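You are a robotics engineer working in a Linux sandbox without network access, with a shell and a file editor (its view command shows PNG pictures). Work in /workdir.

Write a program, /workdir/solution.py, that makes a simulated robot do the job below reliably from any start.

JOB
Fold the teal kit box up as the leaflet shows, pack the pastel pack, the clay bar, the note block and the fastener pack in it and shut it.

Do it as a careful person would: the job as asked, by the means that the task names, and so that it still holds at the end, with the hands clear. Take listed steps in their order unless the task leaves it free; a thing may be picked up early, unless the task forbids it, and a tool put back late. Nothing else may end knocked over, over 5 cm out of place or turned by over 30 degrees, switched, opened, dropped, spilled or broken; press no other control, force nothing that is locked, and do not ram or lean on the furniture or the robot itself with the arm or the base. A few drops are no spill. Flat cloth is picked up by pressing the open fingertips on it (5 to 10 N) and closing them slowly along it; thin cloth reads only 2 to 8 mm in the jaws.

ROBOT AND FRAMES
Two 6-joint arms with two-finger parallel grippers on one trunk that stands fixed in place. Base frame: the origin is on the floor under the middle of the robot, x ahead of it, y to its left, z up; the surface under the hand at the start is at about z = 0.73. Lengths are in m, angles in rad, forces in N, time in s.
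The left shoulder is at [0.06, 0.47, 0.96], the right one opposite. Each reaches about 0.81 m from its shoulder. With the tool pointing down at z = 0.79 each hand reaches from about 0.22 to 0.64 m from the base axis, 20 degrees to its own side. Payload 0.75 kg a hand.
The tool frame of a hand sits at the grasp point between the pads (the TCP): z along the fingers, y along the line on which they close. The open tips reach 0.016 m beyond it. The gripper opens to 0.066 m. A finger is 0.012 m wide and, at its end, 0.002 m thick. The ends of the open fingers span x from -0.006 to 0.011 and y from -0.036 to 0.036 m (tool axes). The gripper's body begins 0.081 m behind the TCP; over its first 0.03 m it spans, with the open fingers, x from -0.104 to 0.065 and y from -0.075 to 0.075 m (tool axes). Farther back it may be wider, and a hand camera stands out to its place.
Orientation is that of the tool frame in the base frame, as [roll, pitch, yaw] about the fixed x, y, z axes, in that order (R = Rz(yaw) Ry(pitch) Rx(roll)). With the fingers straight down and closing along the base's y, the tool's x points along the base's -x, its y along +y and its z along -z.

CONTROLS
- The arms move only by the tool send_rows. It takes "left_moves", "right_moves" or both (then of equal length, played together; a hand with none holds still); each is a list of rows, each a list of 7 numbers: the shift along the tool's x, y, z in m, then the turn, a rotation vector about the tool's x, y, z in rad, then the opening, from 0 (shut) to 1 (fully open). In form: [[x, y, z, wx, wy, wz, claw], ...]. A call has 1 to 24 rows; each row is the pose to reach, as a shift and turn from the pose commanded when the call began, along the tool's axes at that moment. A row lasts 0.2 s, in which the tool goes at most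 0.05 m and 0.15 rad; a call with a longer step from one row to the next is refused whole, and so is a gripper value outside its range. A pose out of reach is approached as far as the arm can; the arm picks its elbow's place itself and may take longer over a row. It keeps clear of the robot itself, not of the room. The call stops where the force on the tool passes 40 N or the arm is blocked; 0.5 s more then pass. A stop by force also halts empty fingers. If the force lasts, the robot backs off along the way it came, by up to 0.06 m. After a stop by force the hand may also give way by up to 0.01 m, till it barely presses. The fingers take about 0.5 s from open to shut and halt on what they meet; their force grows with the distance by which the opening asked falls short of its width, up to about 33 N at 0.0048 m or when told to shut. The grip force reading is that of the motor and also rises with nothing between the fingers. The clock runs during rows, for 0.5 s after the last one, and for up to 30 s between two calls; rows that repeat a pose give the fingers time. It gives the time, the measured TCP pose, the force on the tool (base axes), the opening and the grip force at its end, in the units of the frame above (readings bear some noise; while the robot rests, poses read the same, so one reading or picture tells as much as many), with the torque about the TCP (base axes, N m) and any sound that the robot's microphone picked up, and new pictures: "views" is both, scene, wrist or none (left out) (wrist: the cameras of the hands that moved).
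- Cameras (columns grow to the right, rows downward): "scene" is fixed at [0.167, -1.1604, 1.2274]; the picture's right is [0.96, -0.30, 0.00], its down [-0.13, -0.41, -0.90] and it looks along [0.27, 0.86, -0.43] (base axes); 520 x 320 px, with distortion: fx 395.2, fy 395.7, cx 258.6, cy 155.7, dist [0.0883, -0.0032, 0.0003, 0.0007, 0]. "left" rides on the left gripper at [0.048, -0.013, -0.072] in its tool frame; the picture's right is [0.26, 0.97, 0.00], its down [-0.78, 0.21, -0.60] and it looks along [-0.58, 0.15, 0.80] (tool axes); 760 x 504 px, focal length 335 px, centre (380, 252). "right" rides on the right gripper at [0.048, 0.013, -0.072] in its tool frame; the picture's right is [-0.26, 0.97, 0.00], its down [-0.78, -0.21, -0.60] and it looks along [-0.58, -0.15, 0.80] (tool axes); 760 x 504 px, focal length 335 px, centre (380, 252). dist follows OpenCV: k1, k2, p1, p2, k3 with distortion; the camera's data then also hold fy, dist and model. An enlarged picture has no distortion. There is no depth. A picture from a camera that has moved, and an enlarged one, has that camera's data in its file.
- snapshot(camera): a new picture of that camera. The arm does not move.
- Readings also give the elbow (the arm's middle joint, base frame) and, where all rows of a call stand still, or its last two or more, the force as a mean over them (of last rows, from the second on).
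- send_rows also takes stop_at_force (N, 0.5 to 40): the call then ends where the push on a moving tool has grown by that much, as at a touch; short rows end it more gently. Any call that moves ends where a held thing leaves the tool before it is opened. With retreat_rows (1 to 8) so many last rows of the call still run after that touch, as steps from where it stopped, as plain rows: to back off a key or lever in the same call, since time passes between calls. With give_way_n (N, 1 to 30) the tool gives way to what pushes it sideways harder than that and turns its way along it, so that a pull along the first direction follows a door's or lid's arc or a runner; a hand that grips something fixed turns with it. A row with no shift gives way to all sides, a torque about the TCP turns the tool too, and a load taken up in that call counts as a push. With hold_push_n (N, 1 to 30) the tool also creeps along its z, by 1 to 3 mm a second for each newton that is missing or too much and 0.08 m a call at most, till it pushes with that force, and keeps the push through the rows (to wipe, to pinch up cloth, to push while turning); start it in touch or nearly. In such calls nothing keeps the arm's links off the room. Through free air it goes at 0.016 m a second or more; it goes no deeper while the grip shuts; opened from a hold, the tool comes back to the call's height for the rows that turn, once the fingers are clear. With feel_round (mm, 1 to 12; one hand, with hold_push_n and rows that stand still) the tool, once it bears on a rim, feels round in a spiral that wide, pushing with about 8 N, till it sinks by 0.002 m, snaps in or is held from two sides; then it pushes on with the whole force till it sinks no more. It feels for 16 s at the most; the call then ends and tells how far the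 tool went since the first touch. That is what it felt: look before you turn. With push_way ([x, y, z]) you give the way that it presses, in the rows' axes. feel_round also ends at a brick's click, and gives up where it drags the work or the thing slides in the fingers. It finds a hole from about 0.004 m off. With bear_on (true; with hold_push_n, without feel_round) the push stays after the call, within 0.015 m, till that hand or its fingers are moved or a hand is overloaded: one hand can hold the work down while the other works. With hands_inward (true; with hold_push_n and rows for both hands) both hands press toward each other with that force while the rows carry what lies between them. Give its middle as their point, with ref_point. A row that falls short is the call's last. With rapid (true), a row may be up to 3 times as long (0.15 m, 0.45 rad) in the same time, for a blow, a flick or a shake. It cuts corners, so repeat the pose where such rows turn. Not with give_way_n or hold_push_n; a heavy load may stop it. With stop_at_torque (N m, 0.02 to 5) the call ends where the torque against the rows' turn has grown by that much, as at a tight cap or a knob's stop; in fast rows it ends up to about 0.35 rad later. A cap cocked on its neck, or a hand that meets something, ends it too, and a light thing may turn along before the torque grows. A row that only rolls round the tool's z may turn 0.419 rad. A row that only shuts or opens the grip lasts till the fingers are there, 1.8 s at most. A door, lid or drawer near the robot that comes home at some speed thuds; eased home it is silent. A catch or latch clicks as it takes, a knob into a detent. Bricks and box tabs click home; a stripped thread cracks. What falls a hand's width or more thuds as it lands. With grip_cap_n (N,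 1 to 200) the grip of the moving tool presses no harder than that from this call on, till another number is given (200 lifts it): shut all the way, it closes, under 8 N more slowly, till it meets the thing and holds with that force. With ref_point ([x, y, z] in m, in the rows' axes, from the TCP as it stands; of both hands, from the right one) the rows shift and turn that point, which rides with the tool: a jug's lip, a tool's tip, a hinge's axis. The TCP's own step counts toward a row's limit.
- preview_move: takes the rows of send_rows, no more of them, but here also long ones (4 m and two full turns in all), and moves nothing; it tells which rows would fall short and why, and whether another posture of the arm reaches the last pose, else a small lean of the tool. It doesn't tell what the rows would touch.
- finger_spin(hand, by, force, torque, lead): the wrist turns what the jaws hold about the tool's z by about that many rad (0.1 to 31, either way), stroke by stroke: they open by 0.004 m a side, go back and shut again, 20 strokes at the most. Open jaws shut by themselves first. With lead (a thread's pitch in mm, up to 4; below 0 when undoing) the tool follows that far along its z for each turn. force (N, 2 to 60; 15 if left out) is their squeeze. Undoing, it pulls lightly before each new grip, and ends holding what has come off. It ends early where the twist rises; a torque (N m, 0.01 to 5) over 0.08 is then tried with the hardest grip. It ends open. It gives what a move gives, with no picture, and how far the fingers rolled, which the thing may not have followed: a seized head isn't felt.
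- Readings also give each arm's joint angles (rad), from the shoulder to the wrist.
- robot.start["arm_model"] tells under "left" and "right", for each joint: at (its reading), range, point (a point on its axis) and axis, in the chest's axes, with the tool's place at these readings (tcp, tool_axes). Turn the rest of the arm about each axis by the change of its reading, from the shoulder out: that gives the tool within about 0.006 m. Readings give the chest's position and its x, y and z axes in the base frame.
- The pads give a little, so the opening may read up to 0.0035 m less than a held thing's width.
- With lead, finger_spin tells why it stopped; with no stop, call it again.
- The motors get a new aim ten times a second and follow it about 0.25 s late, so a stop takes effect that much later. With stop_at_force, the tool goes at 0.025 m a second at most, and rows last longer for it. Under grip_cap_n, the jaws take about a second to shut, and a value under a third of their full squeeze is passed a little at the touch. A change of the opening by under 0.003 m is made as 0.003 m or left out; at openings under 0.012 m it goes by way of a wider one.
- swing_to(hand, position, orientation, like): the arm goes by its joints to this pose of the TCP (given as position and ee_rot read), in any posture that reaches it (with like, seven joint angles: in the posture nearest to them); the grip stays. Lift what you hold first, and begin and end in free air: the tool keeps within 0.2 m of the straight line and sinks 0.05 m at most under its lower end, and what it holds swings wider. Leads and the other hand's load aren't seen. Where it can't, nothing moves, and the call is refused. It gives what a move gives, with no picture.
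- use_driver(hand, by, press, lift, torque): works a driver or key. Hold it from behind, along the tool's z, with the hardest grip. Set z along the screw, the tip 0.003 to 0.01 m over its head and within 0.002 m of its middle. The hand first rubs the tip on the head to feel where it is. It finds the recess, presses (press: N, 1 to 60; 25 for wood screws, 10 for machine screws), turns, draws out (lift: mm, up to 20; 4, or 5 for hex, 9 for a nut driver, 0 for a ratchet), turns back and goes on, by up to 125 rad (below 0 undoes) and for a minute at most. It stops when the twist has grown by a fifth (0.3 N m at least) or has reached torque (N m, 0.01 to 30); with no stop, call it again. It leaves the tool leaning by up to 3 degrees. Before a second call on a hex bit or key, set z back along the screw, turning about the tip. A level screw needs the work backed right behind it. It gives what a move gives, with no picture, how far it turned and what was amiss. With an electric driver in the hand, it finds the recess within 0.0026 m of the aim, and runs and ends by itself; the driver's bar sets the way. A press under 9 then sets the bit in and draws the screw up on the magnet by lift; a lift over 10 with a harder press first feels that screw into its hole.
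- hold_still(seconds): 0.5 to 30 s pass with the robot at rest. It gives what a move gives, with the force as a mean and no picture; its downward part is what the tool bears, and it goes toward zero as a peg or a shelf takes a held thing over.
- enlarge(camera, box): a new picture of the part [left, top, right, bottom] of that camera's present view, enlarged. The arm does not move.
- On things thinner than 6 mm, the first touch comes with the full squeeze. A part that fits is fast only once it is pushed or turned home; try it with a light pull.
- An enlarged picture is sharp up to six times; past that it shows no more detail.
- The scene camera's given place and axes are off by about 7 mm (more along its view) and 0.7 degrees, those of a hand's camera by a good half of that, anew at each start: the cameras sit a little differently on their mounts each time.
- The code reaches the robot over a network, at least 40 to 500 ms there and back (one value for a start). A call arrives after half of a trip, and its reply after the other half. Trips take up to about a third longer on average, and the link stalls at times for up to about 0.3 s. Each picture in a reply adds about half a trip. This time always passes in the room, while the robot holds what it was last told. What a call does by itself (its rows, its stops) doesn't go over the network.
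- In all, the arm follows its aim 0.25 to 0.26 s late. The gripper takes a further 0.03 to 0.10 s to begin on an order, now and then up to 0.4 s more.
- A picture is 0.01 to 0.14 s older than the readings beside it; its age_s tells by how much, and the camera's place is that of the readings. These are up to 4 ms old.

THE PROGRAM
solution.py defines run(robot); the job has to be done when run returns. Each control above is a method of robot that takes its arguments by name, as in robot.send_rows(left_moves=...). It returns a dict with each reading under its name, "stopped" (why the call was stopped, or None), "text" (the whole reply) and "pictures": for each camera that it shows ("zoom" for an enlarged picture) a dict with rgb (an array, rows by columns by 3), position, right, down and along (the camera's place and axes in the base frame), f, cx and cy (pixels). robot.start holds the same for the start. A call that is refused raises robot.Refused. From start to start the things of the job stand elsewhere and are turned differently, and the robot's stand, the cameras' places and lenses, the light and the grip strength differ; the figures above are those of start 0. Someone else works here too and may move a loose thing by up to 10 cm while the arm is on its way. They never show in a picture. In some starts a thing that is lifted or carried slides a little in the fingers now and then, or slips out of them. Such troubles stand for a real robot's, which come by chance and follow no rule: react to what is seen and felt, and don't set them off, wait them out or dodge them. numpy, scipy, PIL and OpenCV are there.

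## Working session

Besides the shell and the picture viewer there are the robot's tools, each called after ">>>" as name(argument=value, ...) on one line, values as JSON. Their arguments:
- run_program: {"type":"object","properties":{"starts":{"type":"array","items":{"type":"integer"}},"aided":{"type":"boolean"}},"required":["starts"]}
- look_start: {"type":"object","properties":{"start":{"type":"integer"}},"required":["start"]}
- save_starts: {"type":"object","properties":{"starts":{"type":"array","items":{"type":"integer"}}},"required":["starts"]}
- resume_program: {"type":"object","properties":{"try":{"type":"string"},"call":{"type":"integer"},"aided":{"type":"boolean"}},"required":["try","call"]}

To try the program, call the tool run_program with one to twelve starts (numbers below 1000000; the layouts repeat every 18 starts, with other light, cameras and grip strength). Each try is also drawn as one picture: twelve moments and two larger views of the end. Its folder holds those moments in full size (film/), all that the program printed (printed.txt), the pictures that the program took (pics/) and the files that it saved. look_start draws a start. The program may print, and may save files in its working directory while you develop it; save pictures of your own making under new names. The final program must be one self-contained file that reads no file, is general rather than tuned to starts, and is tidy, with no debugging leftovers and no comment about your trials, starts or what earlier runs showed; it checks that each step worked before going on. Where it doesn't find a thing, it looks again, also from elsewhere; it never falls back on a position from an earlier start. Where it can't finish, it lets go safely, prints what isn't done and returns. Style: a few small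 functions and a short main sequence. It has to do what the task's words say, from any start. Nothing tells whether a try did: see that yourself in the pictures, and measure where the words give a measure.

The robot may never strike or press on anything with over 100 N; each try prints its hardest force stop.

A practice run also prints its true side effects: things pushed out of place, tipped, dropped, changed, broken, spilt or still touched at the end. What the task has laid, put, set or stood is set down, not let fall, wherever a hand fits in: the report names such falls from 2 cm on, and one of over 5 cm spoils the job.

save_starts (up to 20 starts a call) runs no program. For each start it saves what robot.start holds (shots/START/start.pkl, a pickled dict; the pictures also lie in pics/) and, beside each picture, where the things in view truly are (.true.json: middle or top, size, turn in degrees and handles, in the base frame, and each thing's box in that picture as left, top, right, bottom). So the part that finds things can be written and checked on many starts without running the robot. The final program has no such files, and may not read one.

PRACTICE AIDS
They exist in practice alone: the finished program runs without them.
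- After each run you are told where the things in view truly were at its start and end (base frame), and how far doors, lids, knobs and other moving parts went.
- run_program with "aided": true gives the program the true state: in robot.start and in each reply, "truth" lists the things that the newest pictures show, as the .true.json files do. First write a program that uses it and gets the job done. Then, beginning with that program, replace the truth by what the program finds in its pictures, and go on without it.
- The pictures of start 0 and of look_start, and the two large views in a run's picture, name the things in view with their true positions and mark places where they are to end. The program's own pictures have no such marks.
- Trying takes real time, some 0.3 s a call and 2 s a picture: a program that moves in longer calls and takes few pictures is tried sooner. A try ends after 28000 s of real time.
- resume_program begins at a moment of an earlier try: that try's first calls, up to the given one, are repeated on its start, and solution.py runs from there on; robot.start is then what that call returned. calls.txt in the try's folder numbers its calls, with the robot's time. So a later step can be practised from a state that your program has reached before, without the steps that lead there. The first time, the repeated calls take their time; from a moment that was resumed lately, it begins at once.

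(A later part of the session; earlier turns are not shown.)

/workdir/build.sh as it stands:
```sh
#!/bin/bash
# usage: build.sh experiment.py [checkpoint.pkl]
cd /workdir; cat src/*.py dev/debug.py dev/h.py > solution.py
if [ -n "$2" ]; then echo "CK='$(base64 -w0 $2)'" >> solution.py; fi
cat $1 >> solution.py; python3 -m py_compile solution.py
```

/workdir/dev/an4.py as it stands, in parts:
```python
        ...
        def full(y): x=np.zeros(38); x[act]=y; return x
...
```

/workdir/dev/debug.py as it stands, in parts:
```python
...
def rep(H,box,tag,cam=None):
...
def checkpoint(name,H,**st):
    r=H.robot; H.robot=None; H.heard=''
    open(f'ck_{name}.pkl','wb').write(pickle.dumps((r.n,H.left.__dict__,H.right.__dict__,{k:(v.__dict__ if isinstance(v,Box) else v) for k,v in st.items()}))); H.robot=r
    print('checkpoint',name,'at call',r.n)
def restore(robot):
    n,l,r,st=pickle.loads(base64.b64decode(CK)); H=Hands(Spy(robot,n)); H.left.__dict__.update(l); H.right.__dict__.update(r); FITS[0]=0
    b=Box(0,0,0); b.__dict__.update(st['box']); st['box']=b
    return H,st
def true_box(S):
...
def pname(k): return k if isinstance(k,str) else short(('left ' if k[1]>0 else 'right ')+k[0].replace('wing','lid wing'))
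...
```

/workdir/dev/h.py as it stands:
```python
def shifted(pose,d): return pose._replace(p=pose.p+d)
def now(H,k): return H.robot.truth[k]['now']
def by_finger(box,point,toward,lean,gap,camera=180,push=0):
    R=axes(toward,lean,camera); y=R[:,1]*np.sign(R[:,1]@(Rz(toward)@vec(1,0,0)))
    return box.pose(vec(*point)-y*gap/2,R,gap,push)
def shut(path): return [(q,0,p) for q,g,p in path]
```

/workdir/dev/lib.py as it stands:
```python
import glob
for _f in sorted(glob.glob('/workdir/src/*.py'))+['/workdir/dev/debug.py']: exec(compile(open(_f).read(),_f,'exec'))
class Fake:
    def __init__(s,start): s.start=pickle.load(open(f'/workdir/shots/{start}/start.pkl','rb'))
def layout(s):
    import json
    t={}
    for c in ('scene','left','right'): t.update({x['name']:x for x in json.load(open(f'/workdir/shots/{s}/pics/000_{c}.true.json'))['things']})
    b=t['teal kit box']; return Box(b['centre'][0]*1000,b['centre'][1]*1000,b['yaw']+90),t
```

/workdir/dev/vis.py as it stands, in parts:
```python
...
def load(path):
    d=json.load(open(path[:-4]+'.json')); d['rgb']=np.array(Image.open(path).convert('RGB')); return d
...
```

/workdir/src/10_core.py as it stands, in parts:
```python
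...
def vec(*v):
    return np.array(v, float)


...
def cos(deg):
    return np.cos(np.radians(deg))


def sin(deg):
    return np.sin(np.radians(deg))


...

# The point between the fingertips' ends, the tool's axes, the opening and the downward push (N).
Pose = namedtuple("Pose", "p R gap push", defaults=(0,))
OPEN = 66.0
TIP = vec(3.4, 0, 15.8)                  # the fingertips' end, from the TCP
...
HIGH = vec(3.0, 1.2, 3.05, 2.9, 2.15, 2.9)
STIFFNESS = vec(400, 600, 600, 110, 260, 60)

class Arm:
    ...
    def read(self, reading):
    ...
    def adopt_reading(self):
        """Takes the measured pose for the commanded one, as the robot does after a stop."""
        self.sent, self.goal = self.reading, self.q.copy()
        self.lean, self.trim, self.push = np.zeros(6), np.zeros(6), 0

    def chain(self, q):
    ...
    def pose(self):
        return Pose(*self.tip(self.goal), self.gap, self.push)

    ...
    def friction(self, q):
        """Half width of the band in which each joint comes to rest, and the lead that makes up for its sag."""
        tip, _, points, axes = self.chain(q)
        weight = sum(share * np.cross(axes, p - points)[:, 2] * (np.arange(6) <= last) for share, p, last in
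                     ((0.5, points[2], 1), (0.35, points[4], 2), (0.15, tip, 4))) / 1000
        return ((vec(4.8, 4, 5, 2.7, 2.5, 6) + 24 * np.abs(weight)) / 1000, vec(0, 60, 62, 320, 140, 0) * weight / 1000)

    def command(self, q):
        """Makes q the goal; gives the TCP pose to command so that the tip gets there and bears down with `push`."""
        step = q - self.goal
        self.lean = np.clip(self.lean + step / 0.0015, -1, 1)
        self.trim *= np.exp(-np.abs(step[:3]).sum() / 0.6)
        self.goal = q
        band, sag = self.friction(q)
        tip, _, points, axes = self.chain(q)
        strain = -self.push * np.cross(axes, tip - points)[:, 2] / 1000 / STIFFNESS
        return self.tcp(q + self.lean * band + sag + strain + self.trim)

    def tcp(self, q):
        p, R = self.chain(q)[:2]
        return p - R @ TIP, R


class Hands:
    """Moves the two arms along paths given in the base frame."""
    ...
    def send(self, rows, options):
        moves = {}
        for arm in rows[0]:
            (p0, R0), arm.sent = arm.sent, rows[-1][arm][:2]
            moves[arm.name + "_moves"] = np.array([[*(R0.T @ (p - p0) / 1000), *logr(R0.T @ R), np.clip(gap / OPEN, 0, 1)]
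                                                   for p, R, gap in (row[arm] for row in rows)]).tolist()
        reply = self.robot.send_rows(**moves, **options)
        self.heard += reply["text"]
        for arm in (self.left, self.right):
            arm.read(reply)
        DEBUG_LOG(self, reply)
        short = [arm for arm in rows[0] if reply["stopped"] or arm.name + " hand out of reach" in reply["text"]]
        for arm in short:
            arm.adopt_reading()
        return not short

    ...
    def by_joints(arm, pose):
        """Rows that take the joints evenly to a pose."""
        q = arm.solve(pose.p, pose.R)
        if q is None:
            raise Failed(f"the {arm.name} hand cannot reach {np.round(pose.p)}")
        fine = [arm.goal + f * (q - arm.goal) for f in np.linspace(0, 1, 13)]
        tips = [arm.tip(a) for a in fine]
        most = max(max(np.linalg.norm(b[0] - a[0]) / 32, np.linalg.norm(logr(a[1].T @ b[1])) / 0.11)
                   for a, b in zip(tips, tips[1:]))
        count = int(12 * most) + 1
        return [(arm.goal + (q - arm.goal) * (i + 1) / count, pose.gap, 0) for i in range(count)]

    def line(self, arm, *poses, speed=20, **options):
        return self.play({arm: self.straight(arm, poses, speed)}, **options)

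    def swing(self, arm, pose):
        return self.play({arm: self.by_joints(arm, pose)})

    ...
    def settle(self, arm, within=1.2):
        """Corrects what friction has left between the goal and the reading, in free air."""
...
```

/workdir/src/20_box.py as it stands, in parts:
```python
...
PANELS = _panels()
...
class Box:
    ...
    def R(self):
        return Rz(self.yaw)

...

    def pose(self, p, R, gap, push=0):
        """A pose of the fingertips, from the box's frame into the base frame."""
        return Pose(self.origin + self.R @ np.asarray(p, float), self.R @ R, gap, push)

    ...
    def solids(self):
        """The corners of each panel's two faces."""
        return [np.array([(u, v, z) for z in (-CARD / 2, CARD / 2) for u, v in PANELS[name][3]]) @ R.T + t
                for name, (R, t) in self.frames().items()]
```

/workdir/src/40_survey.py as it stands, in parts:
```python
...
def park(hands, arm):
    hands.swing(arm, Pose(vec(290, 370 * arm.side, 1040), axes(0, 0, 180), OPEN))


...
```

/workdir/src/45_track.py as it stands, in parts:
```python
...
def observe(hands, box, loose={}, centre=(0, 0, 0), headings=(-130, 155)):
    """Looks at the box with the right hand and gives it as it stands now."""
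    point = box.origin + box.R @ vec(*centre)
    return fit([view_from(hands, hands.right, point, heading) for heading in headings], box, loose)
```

```bash
cd /workdir; head -22 runs/023_start7/printed.txt | cut -c1-230; ls runs/023_start7/pics | grep -v json | tr '\n' ' '; sed -n 118,128p runs/023_start7/calls.txt | cut -c1-250
```

```text
[63] dragged:  box(-4 -8 -0 y0 t0) |l -1 27 3.6 e -0.9 1.6 -0.4 F -7 17 19 w1.3 g0 |r -0 -100 5.0 e -0.1 -0.1 -0.6 F -0 1 8 w60.2 g0
[64] preload 13:  box(-4 -8 -0 y0 t0) |l -1 26 3.5 e -0.7 1.5 -0.5 F -6 15 19 w1.3 g0 |r 1 -100 4.6 e 0.6 -12.6 -1.0 F -9 -13 16 w61.1 g4
[66] pried: RS=33 box(-3 -7 -0 y1 t0) |l 0 27 3.7 e 0.4 1.7 -0.3 F -4 15 19 w1.3 g0 |r 3 -92 27.4 e 3.4 -29.5 -7.8 F -5 -19 1 w62.4 g8
[69] rest: RS=15 box(-2 -7 -0 y1 t0) |l 1 26 3.7 e 0.8 0.7 -0.3 F -3 10 17 w1.0 g0 |r 1 -142 4.1 e 0.7 -0.5 -0.8 F -3 -1 3 w1.9 g0
[72] swept 90 0: RS=81 box(-0 -7 -0 y2 t0) |l 2 26 3.7 e 2.4 0.7 -0.3 F -3 10 16 w1.0 g0 |r 4 -97 35.1 e 4.4 -5.6 2.1 F -2 -6 0 w1.6 g0
   rest 49.4
[77] swept 90 20: RS=85 box(1 -7 -0 y3 t0) |l 2 25 3.7 e 2.3 0.5 -0.3 F -3 8 17 w1.0 g0 |r 1 -96 31.1 e 0.9 -4.9 -1.9 F -2 -5 -3 w1.6 g0
   rest 53.0
[81] swept 120 0: RS=111 box(1 -8 -0 y3 t0) |l 3 25 3.8 e 2.7 -0.2 -0.2 F -1 6 14 w1.0 g0 |r 3 -81 28.0 e 2.6 -5.4 -1.0 F -5 -6 5 w1.6 g0
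   rest 57.8
[85] swept 150 0: RBE=-10 RFE=-10 RS=140 box(1 -8 -0 y3 t0) |l 3 25 3.8 e 2.8 -0.3 -0.2 F -1 5 14 w1.0 g0 |r 3 -69 19.7 e 3.2 -6.4 1.7 F -7 -9 14 w1.9 g0
   rest 73.2
[90] swept 150 20: RBE=-21 RFE=-21 RS=144 box(1 -8 -0 y3 t0) |l 3 25 3.8 e 2.9 -0.4 -0.2 F -1 5 14 w1.0 g0 |r 2 -68 20.5 e 2.4 -4.9 2.5 F -8 -9 13 w2.2 g1
   rest 85.6
   ! 93 stopped in row 12 (right hand): the force on the tool passed its limit at 43 N (the readings are from after the stop); the commanded pose is now the measured one
[94] swept 175 0: RBE=-28 RFE=-28 RS=146 box(2 -7 -0 y3 t0) |l 4 25 4.0 e 3.7 -0.4 0.0 F -2 4 4 w1.6 g0 |r 2 -65 18.0 e 0.0 0.0 0.0 F -1 -3 4 w1.9 g0
   rest 86.2
   later 86.1
  fit1: 348.9 -155.1 8.7 RS=87~1 n=217/311
[109] seen: RBE=-11 RFE=-11 RS=86 box(-5 -2 -0 y0 t0)
[120] dragged: RBE=-11 RFE=-10 RS=66 box(-4 3 -0 y0 t0) |l -1 100 5.0 e -1.0 0.5 -0.6 F -1 1 9 w60.2 g1 |r 5 -32 3.5 e 4.6 -6.8 -0.5 F -3 -5 9 w0.6 g0
[121] preload 13: RBE=-11 RFE=-10 RS=68 box(-3 2 -0 y-1 t0) |l 2 96 4.0 e 2.4 9.3 -1.6 F -9 28 11 w62.1 g6 |r 5 -32 3.5 e 5.2 -6.9 -0.5 F -2 -6 10 w0.6 g0
069_right.png 084_scene.png 087_scene.png 090_scene.png 093_scene.png 095_scene.png 099_scene.png 101_scene.png 103_scene.png 105_scene.png 107_scene.png 109_scene.png 113_scene.png 115_scene.png 117_scene.png 118_scene.png 119_zoom.png 121_scene.png 124_scene.png 131_right.png 134_right.png 146_scene.png 149_scene.png 155_scene.png 161_scene.png 164_scene.png 165_zoom.png 167_scene.png 169_scene.png 170_zoom.png 172_scene.png 175_scene.png 176_zoom.png 178_scene.png 181_scene.png 187_right.png 190_right.png 118 285.4 s send_rows
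119 286.9 s send_rows
120 287.5 s snapshot
121 289.3 s send_rows
122 291.0 s send_rows
123 291.5 s snapshot
124 293.4 s send_rows
125 294.7 s send_rows
126 296.0 s send_rows
127 297.9 s send_rows
128 299.7 s send_rows
```

```bash
cd /workdir; cat > dev/an12.py <<'E'
exec(open('dev/lib.py').read())
import sys
H=Hands(Fake(7)); L=pickle.load(open(sys.argv[1],'rb'))
X=[];Y=[];Wt=[]
for name,q,qc,goal,F,T in L:
    a=getattr(H,name); tip,R,pts,ax=a.chain(q); tcp=tip-R@TIP
    tau=np.cross(ax,(tcp-pts)/1000)@F+ax@T
    X.append(qc-q);Y.append(tau);Wt.append(a.friction(q)[1])
X,Y,Wt=map(np.array,(X,Y,Wt))
np.set_printoptions(precision=3)
for j in range(6):
    A=np.c_[X[:,j],Wt[:,j],np.ones(len(X))]; c=np.linalg.lstsq(A,Y[:,j],rcond=None)[0]; print(j,c,np.std(A@c-Y[:,j]),np.std(Y[:,j]),np.abs(X[:,j]).max())
E
python3 dev/an12.py runs/023_start7/log.pkl
```

```text
0 [-33.265   0.     -0.274] 0.497964685614195 0.7154681682954954 0.07348160289015304
1 [-49.698 182.7     1.942] 2.6793933963959584 3.0544264669200207 0.03221426056287319
2 [-28.515 116.59    0.59 ] 1.762435778238493 1.8151312638215957 0.04920032213311759
3 [-5.81   9.441 -0.093] 0.3030603109834713 0.30928499742264504 0.03629369079520618
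4 [-70.002  59.901   0.409] 0.8644303554797806 1.0491571231815882 0.030346209161762228
5 [ 0.775  0.    -0.   ] 0.06385185725985669 0.06433899071874549 0.03126126809769003
```

```bash
cd /workdir; cat >> dev/an12.py <<'E'
im=np.full((600,1200,3),255,np.uint8)
names=[l[0] for l in L]
for j in range(6):
    ox,oy=200+400*(j%3),150+300*(j//3); sx=180/np.abs(X[:,j]).max(); sy=135/np.abs(Y[:,j]).max()
    cv2.line(im,(ox-190,oy),(ox+190,oy),(0,0,0)); cv2.line(im,(ox,oy-140),(ox,oy+140),(0,0,0))
    cv2.putText(im,f'j{j} x{np.abs(X[:,j]).max():.3f} y{np.abs(Y[:,j]).max():.2f}',(ox-195,oy-135),0,.45,(0,0,0))
    for x,y,n in zip(X[:,j],Y[:,j],names): cv2.circle(im,(int(ox+x*sx),int(oy-y*sy)),2,(255,0,0) if n=='left' else (0,0,255),-1)
cv2.imwrite('m.png',im)
E
python3 dev/an12.py runs/023_start7/log.pkl >/dev/null
```

```text
(no output)
```

View /workdir/m.png

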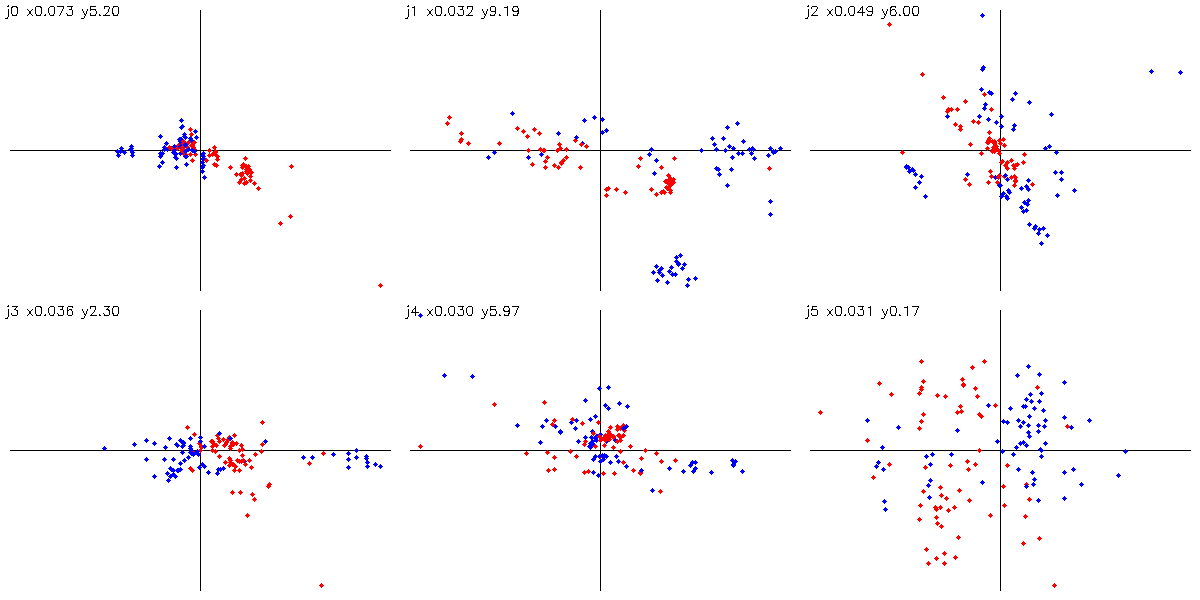

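```bash
cd /workdir; sed -i 's/^for name,q,qc,goal,F,T in L:/L=[l for i,l in enumerate(L) if l[0]=="right" or i<56]\nfor name,q,qc,goal,F,T in L:/' dev/an12.py; python3 dev/an12.py runs/023_start7/log.pkl; python3 - <<'E'
import pickle,numpy as np
np.set_printoptions(precision=1,suppress=True,linewidth=200)
L=pickle.load(open('/workdir/runs/023_start7/log.pkl','rb'))
for i,(n,q,qc,g,F,T) in enumerate(L[:60]):
    if n=='right' and i>14: print(i//2,(qc-q)*1000,(g-q)*1000,F,T.round(2)*10)
E
```

```text
0 [-51.478   0.     -0.108] 0.3978569486962973 0.8105670196462424 0.07348160289015304
1 [-93.517 388.344   4.647] 1.6362987178581823 3.2238919491190168 0.030270080422347356
2 [-141.549  210.362    0.743] 0.9913153522113229 1.637302102988288 0.030316462309880166
3 [-20.376  57.487  -0.138] 0.3224743645761755 0.34686852128894197 0.024853790623232452
4 [-45.72  113.408   0.21 ] 0.6486815347634771 0.7015802477909214 0.030346209161762228
5 [ 0.82  0.   -0.  ] 0.07147407154459247 0.07188714939850123 0.03126126809769003
7 [  5.2 -25.    4.1   7.9  -8.7  -7. ] [-2.  -3.3  0.   4.1 -0.7 -1. ] [ 3.6  1.9 -4.3] [ 0.6 -1.1  0.3]
8 [ -2.6 -24.8   1.3   5.2  -7.6  -5.6] [-1.4  0.2 -2.7 -2.8  0.4  0.4] [ 3.5  2.8 -4.6] [ 0.  -0.3  0.1]
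9 [-2.7  1.6 -2.5  3.9 -1.4 -4.8] [-1.4  1.2 -6.  -2.3 11.3  1.3] [-0.6  0.   8.3] [-2.5  1.5 -0.7]
10 [-2.3  1.2 -2.4  3.8 -1.2 -4.3] [-1.   0.8 -5.8 -2.4 11.5  1.8] [-0.4  0.9  8.2] [-2.9  1.6 -0.4]
11 [ 36.9   4.5 -21.3   9.5  -9.4   6.5] [ 29.    4.3 -13.3   9.3  -2.8   0.5] [ -7.3 -13.8  16.3] [-5.6 -1.5 -0.8]
12 [ 73.5 -27.  -30.3  24.4 -17.7  11.8] [ 66.3  -9.4 -18.5  23.4 -13.3   5.8] [ -2.8 -19.8   1. ] [-4.  -0.4 -0.1]
13 [ -6.7 -23.5  -3.1   5.3   6.8  -9.5] [-3.6  1.3 -5.5 -0.5  9.  -3.5] [ 4.1  2.9 -3.7] [-0.1 -0.6 -0.8]
14 [ 5.9 -7.7 -7.2  7.2 -0.  -7.4] [ 0.6 -2.6  2.5  1.4  2.  -1.4] [-3.2 -1.5  2.6] [0.6 1.  0.1]
15 [ 32.8 -24.7  -5.2  14.   10.2   6.8] [27.7  0.6 -0.1 13.9  6.4  0.8] [ 3.3 -7.6 -4.5] [-0.8 -1.3  0.5]
16 [ 22.4 -17.9 -12.1   8.2   0.1   9.4] [17.2  7.4 -1.   2.1  1.9  3.4] [-1.1 -5.8  0.2] [0.4 0.  2.1]
17 [ 3.7 -8.2  6.7  6.5 -2.4 -6.5] [ 8.3 -3.1  4.1  0.7 -1.3 -0.5] [-0.3 -0.9  3.9] [ 0.1  1.4 -0.1]
18 [ 16.1 -27.3 -14.1  10.9   3.9   4.6] [11.1 -2.  -2.9  5.   5.4 -1.4] [-1.1 -5.5 -3.4] [-0.5  1.   1.3]
19 [-2.8 -6.9  2.   4.7  0.7 -3.6] [ 1.8 -1.7 -0.6 -1.   1.6  2.4] [0.5 0.3 2.3] [0.3 0.3 0.2]
20 [ 19.7  -6.  -13.4   6.6   2.2   4.1] [14.8 -0.7 -2.1  0.7  3.5  0.4] [-4.1 -6.   4.6] [-0.1  0.6  1.9]
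21 [ -3.2 -12.1   6.4   3.5  -2.6  -3.5] [ 1.5 -6.9  3.9 -2.  -2.2  2.5] [0.2 0.9 2.8] [-0.8  0.  -0.5]
22 [ 23.9   1.2 -14.4  13.8  -3.   -8.7] [19.1  6.8 -3.3  8.3 -1.9 -2.7] [ -5.7 -10.1  13.8] [0.  1.6 1.4]
23 [-6.2 -6.6  3.2  6.  -0.7 -6.4] [-1.4 -1.4  0.7  0.4 -0.2 -0.4] [0.5 0.4 2. ] [-0.2  0.7 -0.5]
24 [ 20.5   3.  -15.4  10.5  -4.7  -5.4] [15.7  8.6 -4.2  5.  -3.7  0.6] [ -6.9 -10.2  13.2] [0.3 1.8 1.6]
25 [-7.2 -9.4  1.5 -1.1  2.3 -0.7] [-2.4 -4.2 -1.  -6.6  2.8  5.3] [1.2 1.1 1. ] [0.3 1.  0. ]
26 [ 37.5  30.3 -26.5  24.9 -30.3  -4.3] [ 32.7  36.1 -15.7  19.5 -29.5   1.7] [-0.4 -2.7  4.3] [-0.3  0.2  0.4]
27 [-7.6 11.  -0.4 -2.6  7.7 -3.1] [-2.8 16.2 -2.8 -8.2  4.1  2.9] [1.7 1.3 2.5] [-1.2 -0.2 -0.6]
28 [ -6.9 -13.6 -10.9  -2.    9.5   0.8] [-2.1  9.2  2.1 -2.7  5.2 -5.2] [-0.7  0.7 -3.9] [-0.4 -1.1  0.1]
29 [ -6.6 -11.7 -10.8  -1.4   9.6   0.7] [-1.8 11.1  2.2 -2.2  5.2 -5.3] [-0.8  0.4 -4.3] [-0.1 -0.8  0. ]
```

```bash
cd /workdir; sed -i 's/^L=\[l for i,l in enumerate(L).*/L=L[:52]/' dev/an12.py; cat >> dev/an12.py <<'E'
np.set_printoptions(precision=2)
for j in range(5):
    k=np.array([n=='right' for n in names]); x=(X[:,j]-Wt[:,j])*1000
    o=np.argsort(x); print(j,' '.join(f'{"LR"[int(k[i])]}{x[i]:.0f}:{Y[i,j]:.1f}' for i in o[::2]))
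E
python3 dev/an12.py runs/023_start7/log.pkl
```

```text
0 [-63.635   0.     -0.154] 0.3648515419588438 0.9999048094888277 0.07348160289015304
1 [-201.566  217.355    0.289] 0.8816658974541521 3.8996783237470454 0.02734817231014347
2 [-167.452  272.828    0.889] 0.7598673227946616 1.9525993338380347 0.030316462309880166
3 [-49.61  128.846  -0.14 ] 0.34071894663628405 0.4264714645875142 0.02442371004630517
4 [-86.225 -13.858  -0.003] 0.6244861656035625 0.7697667377271995 0.017704379072944754
5 [-1.832  0.     0.034] 0.05366333957330533 0.0552875959115258 0.021826469301350127
0 R-9:0.1 L-8:0.4 L-8:0.3 L-8:-0.2 L-8:0.4 L-8:0.2 L-7:1.1 L-7:0.9 R-7:-0.1 R-6:-0.0 L-5:-0.5 R-3:0.0 R-3:0.1 L1:-0.7 L1:-0.5 L1:-0.3 L1:-0.6 L1:-0.1 R4:-0.2 R6:-0.6 R6:-0.1 R7:-0.3 R16:-1.3 R21:-1.2 R24:-1.5 R37:-2.5
1 R-12:1.8 R-9:1.1 R-9:0.7 R-5:0.0 R-4:-0.0 R3:-1.0 R5:-0.8 L6:-0.2 R7:-1.1 R8:-0.0 R9:-0.7 R10:-0.5 L13:-0.5 R17:-2.7 R19:-2.7 L35:-8.3 L36:-8.9 L37:-8.4 L37:-8.5 L38:-8.3 L39:-8.5 L39:-7.6 L39:-7.7 L40:-7.2 L40:-7.8 L42:-8.8
2 R-25:5.6 R-11:2.3 R-10:1.8 R-8:1.1 R-4:1.3 R-0:-1.3 R1:-1.5 R3:-1.2 R6:-0.7 L6:1.3 R7:-0.5 L8:1.2 L9:-1.6 R9:-1.2 R9:-1.2 R10:-0.7 R10:-0.7 L11:-2.2 R11:-0.2 L11:-1.9 L15:-2.6 L16:-2.3 L17:-3.3 L19:-3.4 L20:-3.5 L21:-3.5
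3 L-17:0.0 L-7:-0.5 L-4:0.0 L-4:-0.5 L-3:-0.3 L-3:-0.3 L-3:-0.3 L-2:-0.4 L-1:-0.2 L-1:-0.2 R1:0.2 R2:0.1 R2:0.1 R2:0.2 R3:0.2 L3:-0.2 L3:-0.3 R4:0.1 R4:0.1 R5:-0.7 L6:-0.4 R6:0.1 R7:-0.0 R8:-0.8 R9:-1.1 R11:-0.6
4 R-18:2.0 L-12:1.1 R-9:-0.1 L-8:1.0 R-8:-0.8 L-6:1.0 L-5:0.8 R-5:1.2 R-4:0.4 L-3:1.2 L-3:1.3 L-2:0.4 R-1:0.3 R-1:0.2 L-0:0.3 L0:0.8 R0:0.1 L0:0.2 L1:0.5 L1:0.6 L1:-0.3 L2:-0.5 R2:-0.6 L2:-0.2 R5:-0.9 R7:-1.0
```

```bash
cd /workdir; python3 - <<'E'
s=open('src/10_core.py').read()
s=s.replace('''the opening and the downward push (N).
Pose = namedtuple("Pose", "p R gap push", defaults=(0,))''','''the opening and the force to bear with (N).
Pose = namedtuple("Pose", "p R gap push", defaults=(np.zeros(3),))''')
s=s.replace("STIFFNESS = vec(400, 600, 600, 110, 260, 60)","STIFFNESS = vec(70, 215, 185, 75, 110, 30)")
s=s.replace("np.zeros(6), np.zeros(6), 0\n","np.zeros(6), np.zeros(6), np.zeros(3)\n")
old=s[s.index("    def command(self, q):"):s.index("    def tcp(self, q):")]
new='''    def command(self, q):
        """Makes q the goal; gives the TCP pose to command so that the tip gets there and bears with `push`."""
        step = q - self.goal
        self.lean = np.clip(self.lean + step / 0.0015, -1, 1)
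        self.trim *= np.exp(-np.abs(step[:3]).sum() / 0.6)
        self.goal = q
        band, sag = self.friction(q)
        tip, _, points, axes = self.chain(q)
        strain = np.cross(axes, tip - points) @ self.push / 1000 / STIFFNESS
        return self.tcp(q + self.lean * band + sag + strain + self.trim)

'''
s=s.replace(old,new)
s=s.replace("(i + 1) / count, pose.gap, 0)","(i + 1) / count, pose.gap, pose.push)")
s=s.replace('''        short = [arm for arm in rows[0] if reply["stopped"] or arm.name + " hand out of reach" in reply["text"]]''','''        short = [arm for arm in (self.left, self.right) if reply["stopped"] or arm.name + " hand out of reach" in reply["text"]]''')
open('src/10_core.py','w').write(s)
s=open('src/20_box.py').read()
s=s.replace("def pose(self, p, R, gap, push=0):","def pose(self, p, R, gap, push=(0, 0, 0)):").replace("self.R @ R, gap, push)","self.R @ R, gap, self.R @ np.asarray(push, float))")
open('src/20_box.py','w').write(s)
s=open('dev/debug.py').read()
s=s.replace("FITS[0]=0\n    b=","FITS[0]=0\n    for a in (H.left,H.right): a.push=a.push+np.zeros(3)\n    b=")
open('dev/debug.py','w').write(s)
E
sed -i 's/push=0):/push=(0,0,0)):/' dev/h.py
cat > dev/e13.py <<'E'
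def side(H,box,s,holder,pusher,G):
    name=('left','right')[s<0]+' side'
    Hd=lambda v,z,push=0,drag=0: box.pose((0,v,z),axes(-90*s,38,180),1.5,(0,s*drag,-push))
    def F(r,th,G=0,L=0,down=0,dz=0):
        return by_finger(box,(0,s*(81.5+r*cos(th)),0.4+r*sin(th)+dz),90*s,10,60,push=(0,-s*(G*cos(th)+L*sin(th)),L*cos(th)-G*sin(th)-down))
    H.swing(holder,Hd(-s*35,70)); H.swing(pusher,F(48,0,dz=60))
    H.line(holder,Hd(-s*35,12)); H.line(holder,Hd(-s*35,3,18),speed=4)
    H.line(pusher,F(48,0,dz=8)); H.settle(pusher); H.line(pusher,F(48,0,down=4),speed=3); rep(H,box,'stands','scene')
    H.line(holder,Hd(-s*29,3,18,10),speed=2); rep(H,box,'dragged','scene')
    H.line(holder,Hd(-s*30,3,18,5),speed=4)
    H.line(pusher,F(48,0,G,down=3),speed=4); rep(H,box,f'preload {G}')
    H.line(pusher,*[F(48,0,G,2)]+[shifted(F(43,t,G,4.5),box.R@vec(0,5*s,0)) for t in (15,30,45)],speed=12); rep(H,box,'pried','scene')
    C=lambda r,th,dz=0,L=0: box.pose((0,s*(86.5+r*cos(th)+5*sin(th)),3+r*sin(th)+dz),axes(90*s,35,180),1.5,(0,-s*L*sin(th),L*cos(th)))
    H.line(pusher,F(64,38),speed=12); H.line(pusher,C(65,25),C(55,2),speed=12); rep(H,box,'rest','scene')
    H.line(pusher,C(36,6),C(30,35,L=4),speed=8); th0=35
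    for th,wait in (((110,0),(110,10),(110,30),(110,60),(110,120)),((140,0),(140,5),(140,10),(140,30),(140,90)))[s>0]:
        H.line(pusher,*[C(30,t,L=6) for t in np.arange(th0,th,20)[1:]],C(30,th,L=6),speed=10)
        while wait: H.robot.hold_still(seconds=min(30,wait)); wait-=min(30,wait)
        rep(H,box,f'swept {th}','scene')
        th0=20
        H.line(pusher,*[C(30,t) for t in np.arange(th,th0,-20)[1:]],C(30,th0),speed=12); H.robot.snapshot(camera='scene'); print('   rest',now(H,name))
    H.line(pusher,C(50,35,60))
    H.line(holder,Hd(-s*30,10),Hd(-s*35,90))
def run(robot):
    H,st=restore(robot); box=st['box']; L,Rr=H.left,H.right
    park(H,Rr)
    side(H,box,-1,L,Rr,10); park(H,L)
    box=observe(H,box,{('side',-1):(0,120)}); rep(H,box,'seen')
    side(H,box,1,Rr,L,10); park(H,L)
    box=observe(H,box,{('side',1):(0,120),('side',-1):(0,120)}); rep(H,box,'seen')
    checkpoint('side',H,box=box)
E
./build.sh dev/e13.py runs/019_start7/ck_survey.pkl
```

```text
(no output)
```

>>> resume_program(try="runs/019_start7", call=51, aided=true)

```text
start 7: the program ran to its end; ended at 632 s after 110 calls; force stops 0; side effects: none; picture: runs/024_start7/film.png
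truly, at the start (base frame, m): teal kit box middle [0.335, -0.153, 0.731], turned -84.0 degrees; pastel pack middle [0.423, 0.202, 0.747], turned -82.0 degrees; teal kit box inside top [0.337, -0.152, 0.733], turned -84.0 degrees; clay bar middle [0.333, 0.19, 0.748], turned -82.0 degrees; note block middle [0.436, 0.1, 0.747], turned -82.0 degrees; fastener pack middle [0.347, 0.088, 0.748], turned -82.0 degrees; school goods board middle [0.384, 0.151, 0.734], turned -82.0 degrees; teal kit box left front ear middle [0.235, -0.06, 0.731], turned to -0.0 degrees (shut 90.0, open 0.0); teal kit box left side middle [0.325, -0.05, 0.731], turned to 0.0 degrees (shut 90.0, open 0.0); teal kit box front wall middle [0.248, -0.162, 0.731], turned to -0.0 degrees (shut 90.0, open 0.0); teal kit box wall top middle [0.223, -0.164, 0.731], turned to -0.0 degrees (shut 90.0, open 0.0); teal kit box inner wall middle [0.198, -0.167, 0.731], turned to -0.0 degrees (shut 90.0, open 0.0); teal kit box left back ear middle [0.412, -0.041, 0.731], turned to 0.0 degrees (shut 90.0, open 0.0); teal kit box left lid wing middle [0.499, -0.042, 0.731], turned to 0.0 degrees (shut 90.0, open 0.0); teal kit box back wall middle [0.423, -0.143, 0.731], turned to -0.0 degrees (shut 90.0, open 0.0); teal kit box right front ear middle [0.256, -0.265, 0.731], turned to -0.0 degrees (shut 90.0, open 0.0)
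truly, at the end (base frame, m): teal kit box middle [0.337, -0.146, 0.731], turned -83.0 degrees; pastel pack middle [0.423, 0.202, 0.747], turned -82.0 degrees; teal kit box inside top [0.339, -0.146, 0.733], turned -83.0 degrees; clay bar middle [0.333, 0.19, 0.748], turned -82.0 degrees; note block middle [0.436, 0.1, 0.747], turned -82.0 degrees; fastener pack middle [0.347, 0.088, 0.748], turned -82.0 degrees; teal kit box left front ear middle [0.236, -0.06, 0.747], turned to -0.2 degrees (shut 90.0, open 0.0); teal kit box wall top middle [0.225, -0.159, 0.732], turned to -0.0 degrees (shut 90.0, open 0.0); teal kit box front wall middle [0.25, -0.156, 0.732], turned to 0.1 degrees (shut 90.0, open 0.0); teal kit box inner wall middle [0.2, -0.162, 0.732], turned to -0.0 degrees (shut 90.0, open 0.0); teal kit box left side middle [0.326, -0.05, 0.747], turned to 45.0 degrees (shut 90.0, open 0.0); teal kit box right front ear middle [0.258, -0.247, 0.751], turned to 0.0 degrees (shut 90.0, open 0.0); teal kit box right side middle [0.348, -0.237, 0.751], turned to 62.8 degrees (shut 90.0, open 0.0); teal kit box left back ear middle [0.413, -0.04, 0.747], turned to -0.3 degrees (shut 90.0, open 0.0); teal kit box back wall middle [0.425, -0.136, 0.732], turned to 0.0 degrees (shut 90.0, open 0.0); teal kit box right back ear middle [0.435, -0.226, 0.751], turned to 0.1 degrees (shut 90.0, open 0.0)
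truly, parts that move: teal kit box left front ear turns from 90 (shut) to 0 (open) degrees: -0 at the start, -7.8 to -0 on the way, -0.2 at the end; teal kit box left side turns from 90 (shut) to 0 (open) degrees: 0 at the start, 0 to 138.5 on the way, 45 at the end; teal kit box front wall turns from 90 (shut) to 0 (open) degrees: -0 at the start, -0 to 0.2 on the way, 0.1 at the end; teal kit box wall top turns from 90 (shut) to 0 (open) degrees: -0 at the start, -0 to -0 on the way, -0 at the end; teal kit box inner wall turns from 90 (shut) to 0 (open) degrees: -0 at the start, -0 to -0 on the way, -0 at the end; teal kit box left back ear turns from 90 (shut) to 0 (open) degrees: 0 at the start, -7.7 to 0.1 on the way, -0.3 at the end; teal kit box left lid wing turns from 90 (shut) to 0 (open) degrees: 0 at the start, 0 to 0 on the way, 0 at the end; teal kit box back wall turns from 90 (shut) to 0 (open) degrees: -0 at the start, -0 to 0.2 on the way, 0 at the end
3 14 w0.3 g0 |r 1 -142 5.4 e 0.7 -0.8 0.5 F -3 -1 4 w2.2 g0
[71] swept 110: RS=112 box(-4 -6 -0 y1 t0) |l -2 31 3.5 e -2.1 0.6 0.5 F 2 -1 15 w0.3 g0 |r -1 -77 31.9 e -1.1 4.2 0.7 F -3 -5 4 w1.9 g0
   rest 57.9
[76] swept 110: RS=115 box(-4 -6 -0 y1 t0) |l -2 31 3.4 e -2.1 0.6 0.4 F 3 -1 14 w0.3 g0 |r -2 -76 31.4 e -2.5 5.1 0.2 F -4 -5 4 w1.9 g0
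   rest 67.6
[81] swept 110: RS=118 box(-4 -6 -0 y1 t0) |l -2 31 3.4 e -2.1 0.6 0.4 F 2 -0 14 w0.3 g0 |r -3 -76 30.8 e -2.6 5.3 -0.4 F -5 -4 3 w1.9 g0
   rest 69.9
[87] swept 110: RS=119 box(-4 -6 -0 y1 t0) |l -2 31 3.5 e -2.2 0.7 0.5 F 1 1 14 w0.3 g0 |r -3 -75 31.0 e -2.6 5.8 -0.2 F -4 -5 4 w1.9 g0
   rest 70.5
[95] swept 110: RS=117 box(-4 -6 -0 y1 t0) |l -2 31 3.5 e -2.3 0.9 0.5 F 0 3 15 w0.3 g0 |r -2 -76 31.3 e -1.7 5.2 0.1 F -5 -4 4 w1.9 g0
   rest 70.5
  fit1: 342.8 -153.2 7.2 RS=72~1 n=254/321
[106] seen: RS=70 box(-5 -2 -0 y-0 t0)
[116] stands: RS=63 box(-5 -1 -0 y-0 t0) |l 0 101 4.9 e 0.1 1.0 -0.7 F -3 11 10 w60.2 g0 |r -1 -37 3.2 e -0.9 -2.0 0.2 F -6 -5 27 w0.3 g0
[118] dragged: RS=63 box(-4 5 -0 y-0 t0) |l 0 101 4.9 e 0.1 0.9 -0.7 F -3 9 11 w60.5 g1 |r 0 -31 3.4 e 0.4 -1.9 0.4 F -7 -18 27 w1.3 g0
[120] preload 10: RS=63 box(-4 5 -0 y-0 t0) |l -0 100 4.8 e -0.0 0.2 -0.8 F -4 18 9 w61.4 g6 |r 0 -31 3.4 e 0.5 -0.8 0.4 F 0 -8 24 w1.0 g0
[122] pried: LS=42 RS=63 box(-4 5 -0 y-0 t0) |l 0 91 32.3 e 0.4 3.8 -3.7 F -4 25 5 w61.4 g5 |r 0 -31 3.4 e 0.4 -0.8 0.4 F -0 -8 24 w0.6 g0
[125] rest: LS=17 RS=63 box(-4 5 -0 y-0 t0) |l 0 142 5.7 e 0.5 0.2 0.7 F -3 5 4 w1.6 g0 |r 0 -30 3.4 e 0.5 -0.5 0.4 F -1 -7 23 w0.6 g0
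[128] swept 140: LBE=-8 LFE=-8 LS=138 RS=63 box(-3 4 -0 y-0 t0) |l -3 66 23.1 e -2.5 -0.9 0.8 F -6 14 10 w1.3 g0 |r 1 -31 3.5 e 1.1 -1.2 0.5 F -0 -6 23 w0.6 g0
   rest 72.8
[133] swept 140: LS=133 RS=63 box(-4 5 -0 y-0 t0) |l -2 57 33.8 e -2.0 -9.7 11.5 F -2 2 9 w0.3 g0 |r 1 -31 3.5 e 1.1 -0.7 0.5 F 0 -7 22 w0.6 g0
   rest 64.0
[138] swept 140: LS=62 RS=63 box(-4 6 -0 y-0 t0) |l -7 67 16.6 e -6.8 0.1 -5.7 F -4 10 5 w1.3 g0 |r 1 -31 3.4 e 1.0 -0.5 0.4 F -2 -7 23 w0.6 g0
   rest 22.8
[143] swept 140: LS=47 RS=63 box(-4 7 -0 y-0 t0) |l -7 67 16.0 e -6.6 -0.1 -6.3 F -1 5 2 w1.6 g0 |r 1 -30 3.3 e 0.9 0.3 0.3 F -1 -5 22 w0.6 g0
   rest 22.8
[150] swept 140: LS=45 RS=63 box(-5 8 -0 y-0 t0) |l -8 67 15.5 e -8.3 -0.1 -6.8 F -2 9 3 w1.6 g0 |r 1 -29 3.3 e 0.8 1.4 0.3 F 1 -5 20 w0.6 g0
   rest 25.1
  fit2: 342.4 -144.1 6.5 LS=46~1 RS=64~1 n=235/310
[161] seen: LS=45 RS=63 box(-5 -2 -0 y0 t0)
checkpoint side at call 161
```

```bash
cd /workdir; cat > dev/clear.py <<'E'
exec(open('/workdir/dev/lib.py').read())
from scipy.spatial import ConvexHull
import itertools
def _bx(x,y,z): return np.array(list(itertools.product(x,y,z)),float)
def hand_solids(pose):
    S={'rail':_bx((-30,30),(-75,75),(-111,-78)),'mount':_bx((-104,-30),(-35,35),(-150,-95)),'cam':_bx((28,72),(-38,38),(-105,-60)),'wrist':_bx((-35,35),(-35,35),(-220,-111))}
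    for s in (1,-1):
        P=[]
        for d,dd in ((0,0),(62,62),(94,62)):
            P+=[(x,s*(pose.gap/2+y),15.8-d) for x in (-1.5-.347*dd,8.3+.206*dd) for y in (.094*dd,2.3+.425*dd)]
        S['f+' if s>0 else 'f-']=np.array(P)
    return {k:(v-TIP)@pose.R.T+pose.p for k,v in S.items()}
def cloud(c,step=2.5):
    h=ConvexHull(c); out=[]
    for i,j in {tuple(sorted(e)) for t in h.simplices for e in itertools.combinations(t,2)}:
        n=int(np.linalg.norm(c[i]-c[j])/step)+2; out.append(c[i]+np.linspace(0,1,n)[:,None]*(c[j]-c[i]))
    return np.vstack(out),np.unique(h.equations.round(6),axis=0)
def dist(a,b):
    return min((a[0]@b[1][:,:3].T+b[1][:,3]).max(1).min(),(b[0]@a[1][:,:3].T+a[1][:,3]).max(1).min())
def gaps(pose,box=None,other=None,limit=8):
    A={k:cloud(v) for k,v in hand_solids(pose).items()}; B={}
    if box: B.update({pname(k):cloud(v) for k,v in zip(PANELS,box.solids())})
    if other: B.update({'o.'+k:cloud(v) for k,v in hand_solids(other).items()})
    B['platform']=cloud(_bx((-100,165),(-600,600),(600,833)),10)
    r={(a,b):dist(A[a],B[b]) for a in A for b in B}
    r.update({(a,'table'):A[a][0][:,2].min()-730 for a in A})
    return ' '.join(f'{a}/{b}={d:.0f}' for (a,b),d in sorted(r.items(),key=lambda t:t[1]) if d<(limit+12 if b[:2] in('o.','pl') else limit))
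def render(items,name='m.png',centre=(380,-150,790),scale=1.1):
    """items: list of (box,[poses]); three orthographic views each"""
    rows=[]
    for box,poses in items:
        sol=[(v,(150,150,0)) for v in box.solids()]+[(v,c) for p,c in zip(poses,((60,60,220),(220,90,60),(60,160,60))) for v in hand_solids(p).values()]
        ims=[]
        for ax,up in (((0,-1,0),(1,0,0)),((1,0,0),(0,0,1)),((0,-1,0),(0,0,1))):
            im=np.full((380,500,3),255,np.uint8); M=np.array([ax,-vec(*up)]).T; dep=np.cross(ax,up)
            for v,c in sorted(sol,key=lambda s:(s[0]@dep).mean()):
                h=cv2.convexHull(np.round((v-centre)@M*scale+(250,190 if up[0] else 270)).astype(np.int32)); o=im.copy(); cv2.fillConvexPoly(o,h,c); im=cv2.addWeighted(o,.35,im,.65,0); cv2.polylines(im,[h],True,c,1,cv2.LINE_AA)
            ims.append(im)
        rows.append(np.hstack(ims))
    cv2.imwrite(name,np.vstack(rows))
E
ls start0 runs/002_start8/pics | head -20; grep -l -i leaflet -r runs/*/printed.txt | head; ls -la runs/00[2-7]*/pics/*zoom*.png | head
```

```text
runs/002_start8/pics:
000_left.json
000_left.png
000_right.json
000_right.png
000_scene.json
000_scene.png
001_zoom.json
001_zoom.png
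002_zoom.json
002_zoom.png
003_zoom.json
003_zoom.png
004_zoom.json
004_zoom.png
005_zoom.json
005_zoom.png
006_zoom.json
006_zoom.png
007_zoom.json
-rw-r--r-- 1 agent agent 263439 Jan  1  1970 runs/002_start8/pics/001_zoom.png
-rw-r--r-- 1 agent agent 249913 Jan  1  1970 runs/002_start8/pics/002_zoom.png
-rw-r--r-- 1 agent agent 227088 Jan  1  1970 runs/002_start8/pics/003_zoom.png
-rw-r--r-- 1 agent agent 252781 Jan  1  1970 runs/002_start8/pics/004_zoom.png
-rw-r--r-- 1 agent agent 247783 Jan  1  1970 runs/002_start8/pics/005_zoom.png
-rw-r--r-- 1 agent agent 238556 Jan  1  1970 runs/002_start8/pics/006_zoom.png
-rw-r--r-- 1 agent agent 246579 Jan  1  1970 runs/002_start8/pics/007_zoom.png
-rw-r--r-- 1 agent agent 246955 Jan  1  1970 runs/002_start8/pics/008_zoom.png
-rw-r--r-- 1 agent agent 261259 Jan  1  1970 runs/003_start12/pics/008_zoom.png
-rw-r--r-- 1 agent agent 262130 Jan  1  1970 runs/003_start12/pics/010_zoom.png
```

```bash
cd /workdir; python3 - <<'E'
import cv2,numpy as np,glob
for f in sorted(glob.glob('runs/003_start12/pics/*.png')): print(f,cv2.imread(f).shape)
E
```

```text
runs/003_start12/pics/000_left.png (504, 760, 3)
runs/003_start12/pics/000_right.png (504, 760, 3)
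runs/003_start12/pics/000_scene.png (320, 520, 3)
runs/003_start12/pics/002_right.png (504, 760, 3)
runs/003_start12/pics/003_right.png (504, 760, 3)
runs/003_start12/pics/004_right.png (504, 760, 3)
runs/003_start12/pics/006_right.png (504, 760, 3)
runs/003_start12/pics/007_scene.png (320, 520, 3)
runs/003_start12/pics/008_zoom.png (321, 520, 3)
runs/003_start12/pics/009_right.png (504, 760, 3)
runs/003_start12/pics/009_scene.png (320, 520, 3)
runs/003_start12/pics/010_zoom.png (321, 520, 3)
runs/003_start12/pics/011_right.png (504, 760, 3)
runs/003_start12/pics/011_scene.png (320, 520, 3)
runs/003_start12/pics/012_zoom.png (321, 520, 3)
runs/003_start12/pics/013_scene.png (320, 520, 3)
runs/003_start12/pics/014_zoom.png (321, 520, 3)
runs/003_start12/pics/015_left.png (504, 760, 3)
```

View /workdir/runs/003_start12/pics/008_zoom.png

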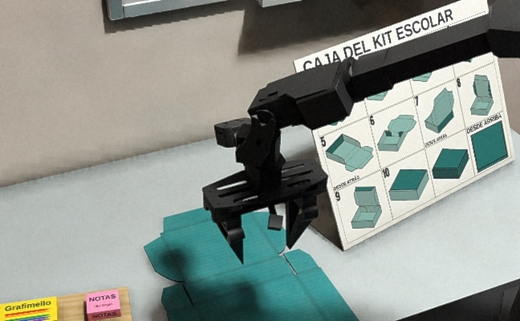

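```bash
cd /workdir; cat dev/top2.py; python3 - <<'E'
import json,glob
n=set()
for f in glob.glob('shots/*/pics/*.true.json'): n|={t['name'] for t in json.load(open(f))['things']}
print(n)
E
python3 dev/top2.py; python3 -c "
import cv2; print(cv2.imread('/workdir/m.png').shape)"
```

```text
exec(open('dev/lib.py').read())
out=[]
for s in range(18):
    b,t=layout(s); st=Fake(s).start; c=st['pictures']['scene']
    X,Y=np.meshgrid(np.arange(850,100,-2.5),np.arange(300,-500,-2.5),indexing='ij')
    P=np.stack([X,Y,0*X+730],-1).reshape(-1,3)/1000
    q=(P-c['position'])@np.array([c['right'],c['down'],c['along']]).T
    K=np.array([[c['f'],0,c['cx']],[0,c.get('fy',c['f']),c['cy']],[0,0,1]])
    px=cv2.projectPoints(q,np.zeros(3),np.zeros(3),K,np.array(c.get('dist',[0]*5),float))[0].reshape(*X.shape,2)
    im=np.ascontiguousarray(sample(c['rgb'],px))
    f=lambda p:(int((300-p[1])/2.5),int((850-p[0])/2.5))
    for x in range(200,801,100): cv2.line(im,f((x,300)),f((x,-500)),(255,128,0),1)
    for y in range(-400,301,100): cv2.line(im,f((850,y)),f((100,y)),(255,128,0) if y else (255,0,0),1)
    for so in b.solids(): cv2.polylines(im,[np.array([f(p) for p in so[:len(so)//2]])],True,(255,255,0),1)
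    cv2.putText(im,str(s),(5,20),0,.7,(0,0,255),2); out.append(im)
cv2.imwrite('m.png',np.vstack([np.hstack(out[i:i+6]) for i in (0,6,12)])[...,::-1])
{'teal kit box front wall', 'teal kit box', 'teal kit box back wall', 'note block', 'teal kit box left side', 'teal kit box lid', 'teal kit box left back ear', 'teal kit box right lid wing', 'teal kit box inner wall', 'teal kit box lid flap', 'pastel pack', 'clay bar', 'teal kit box wall top', 'teal kit box right side', 'school goods board', 'teal kit box right back ear', 'teal kit box right front ear', 'teal kit box left lid wing', 'teal kit box left front ear', 'fastener pack', 'teal kit box inside'}
(900, 1920, 3)
```

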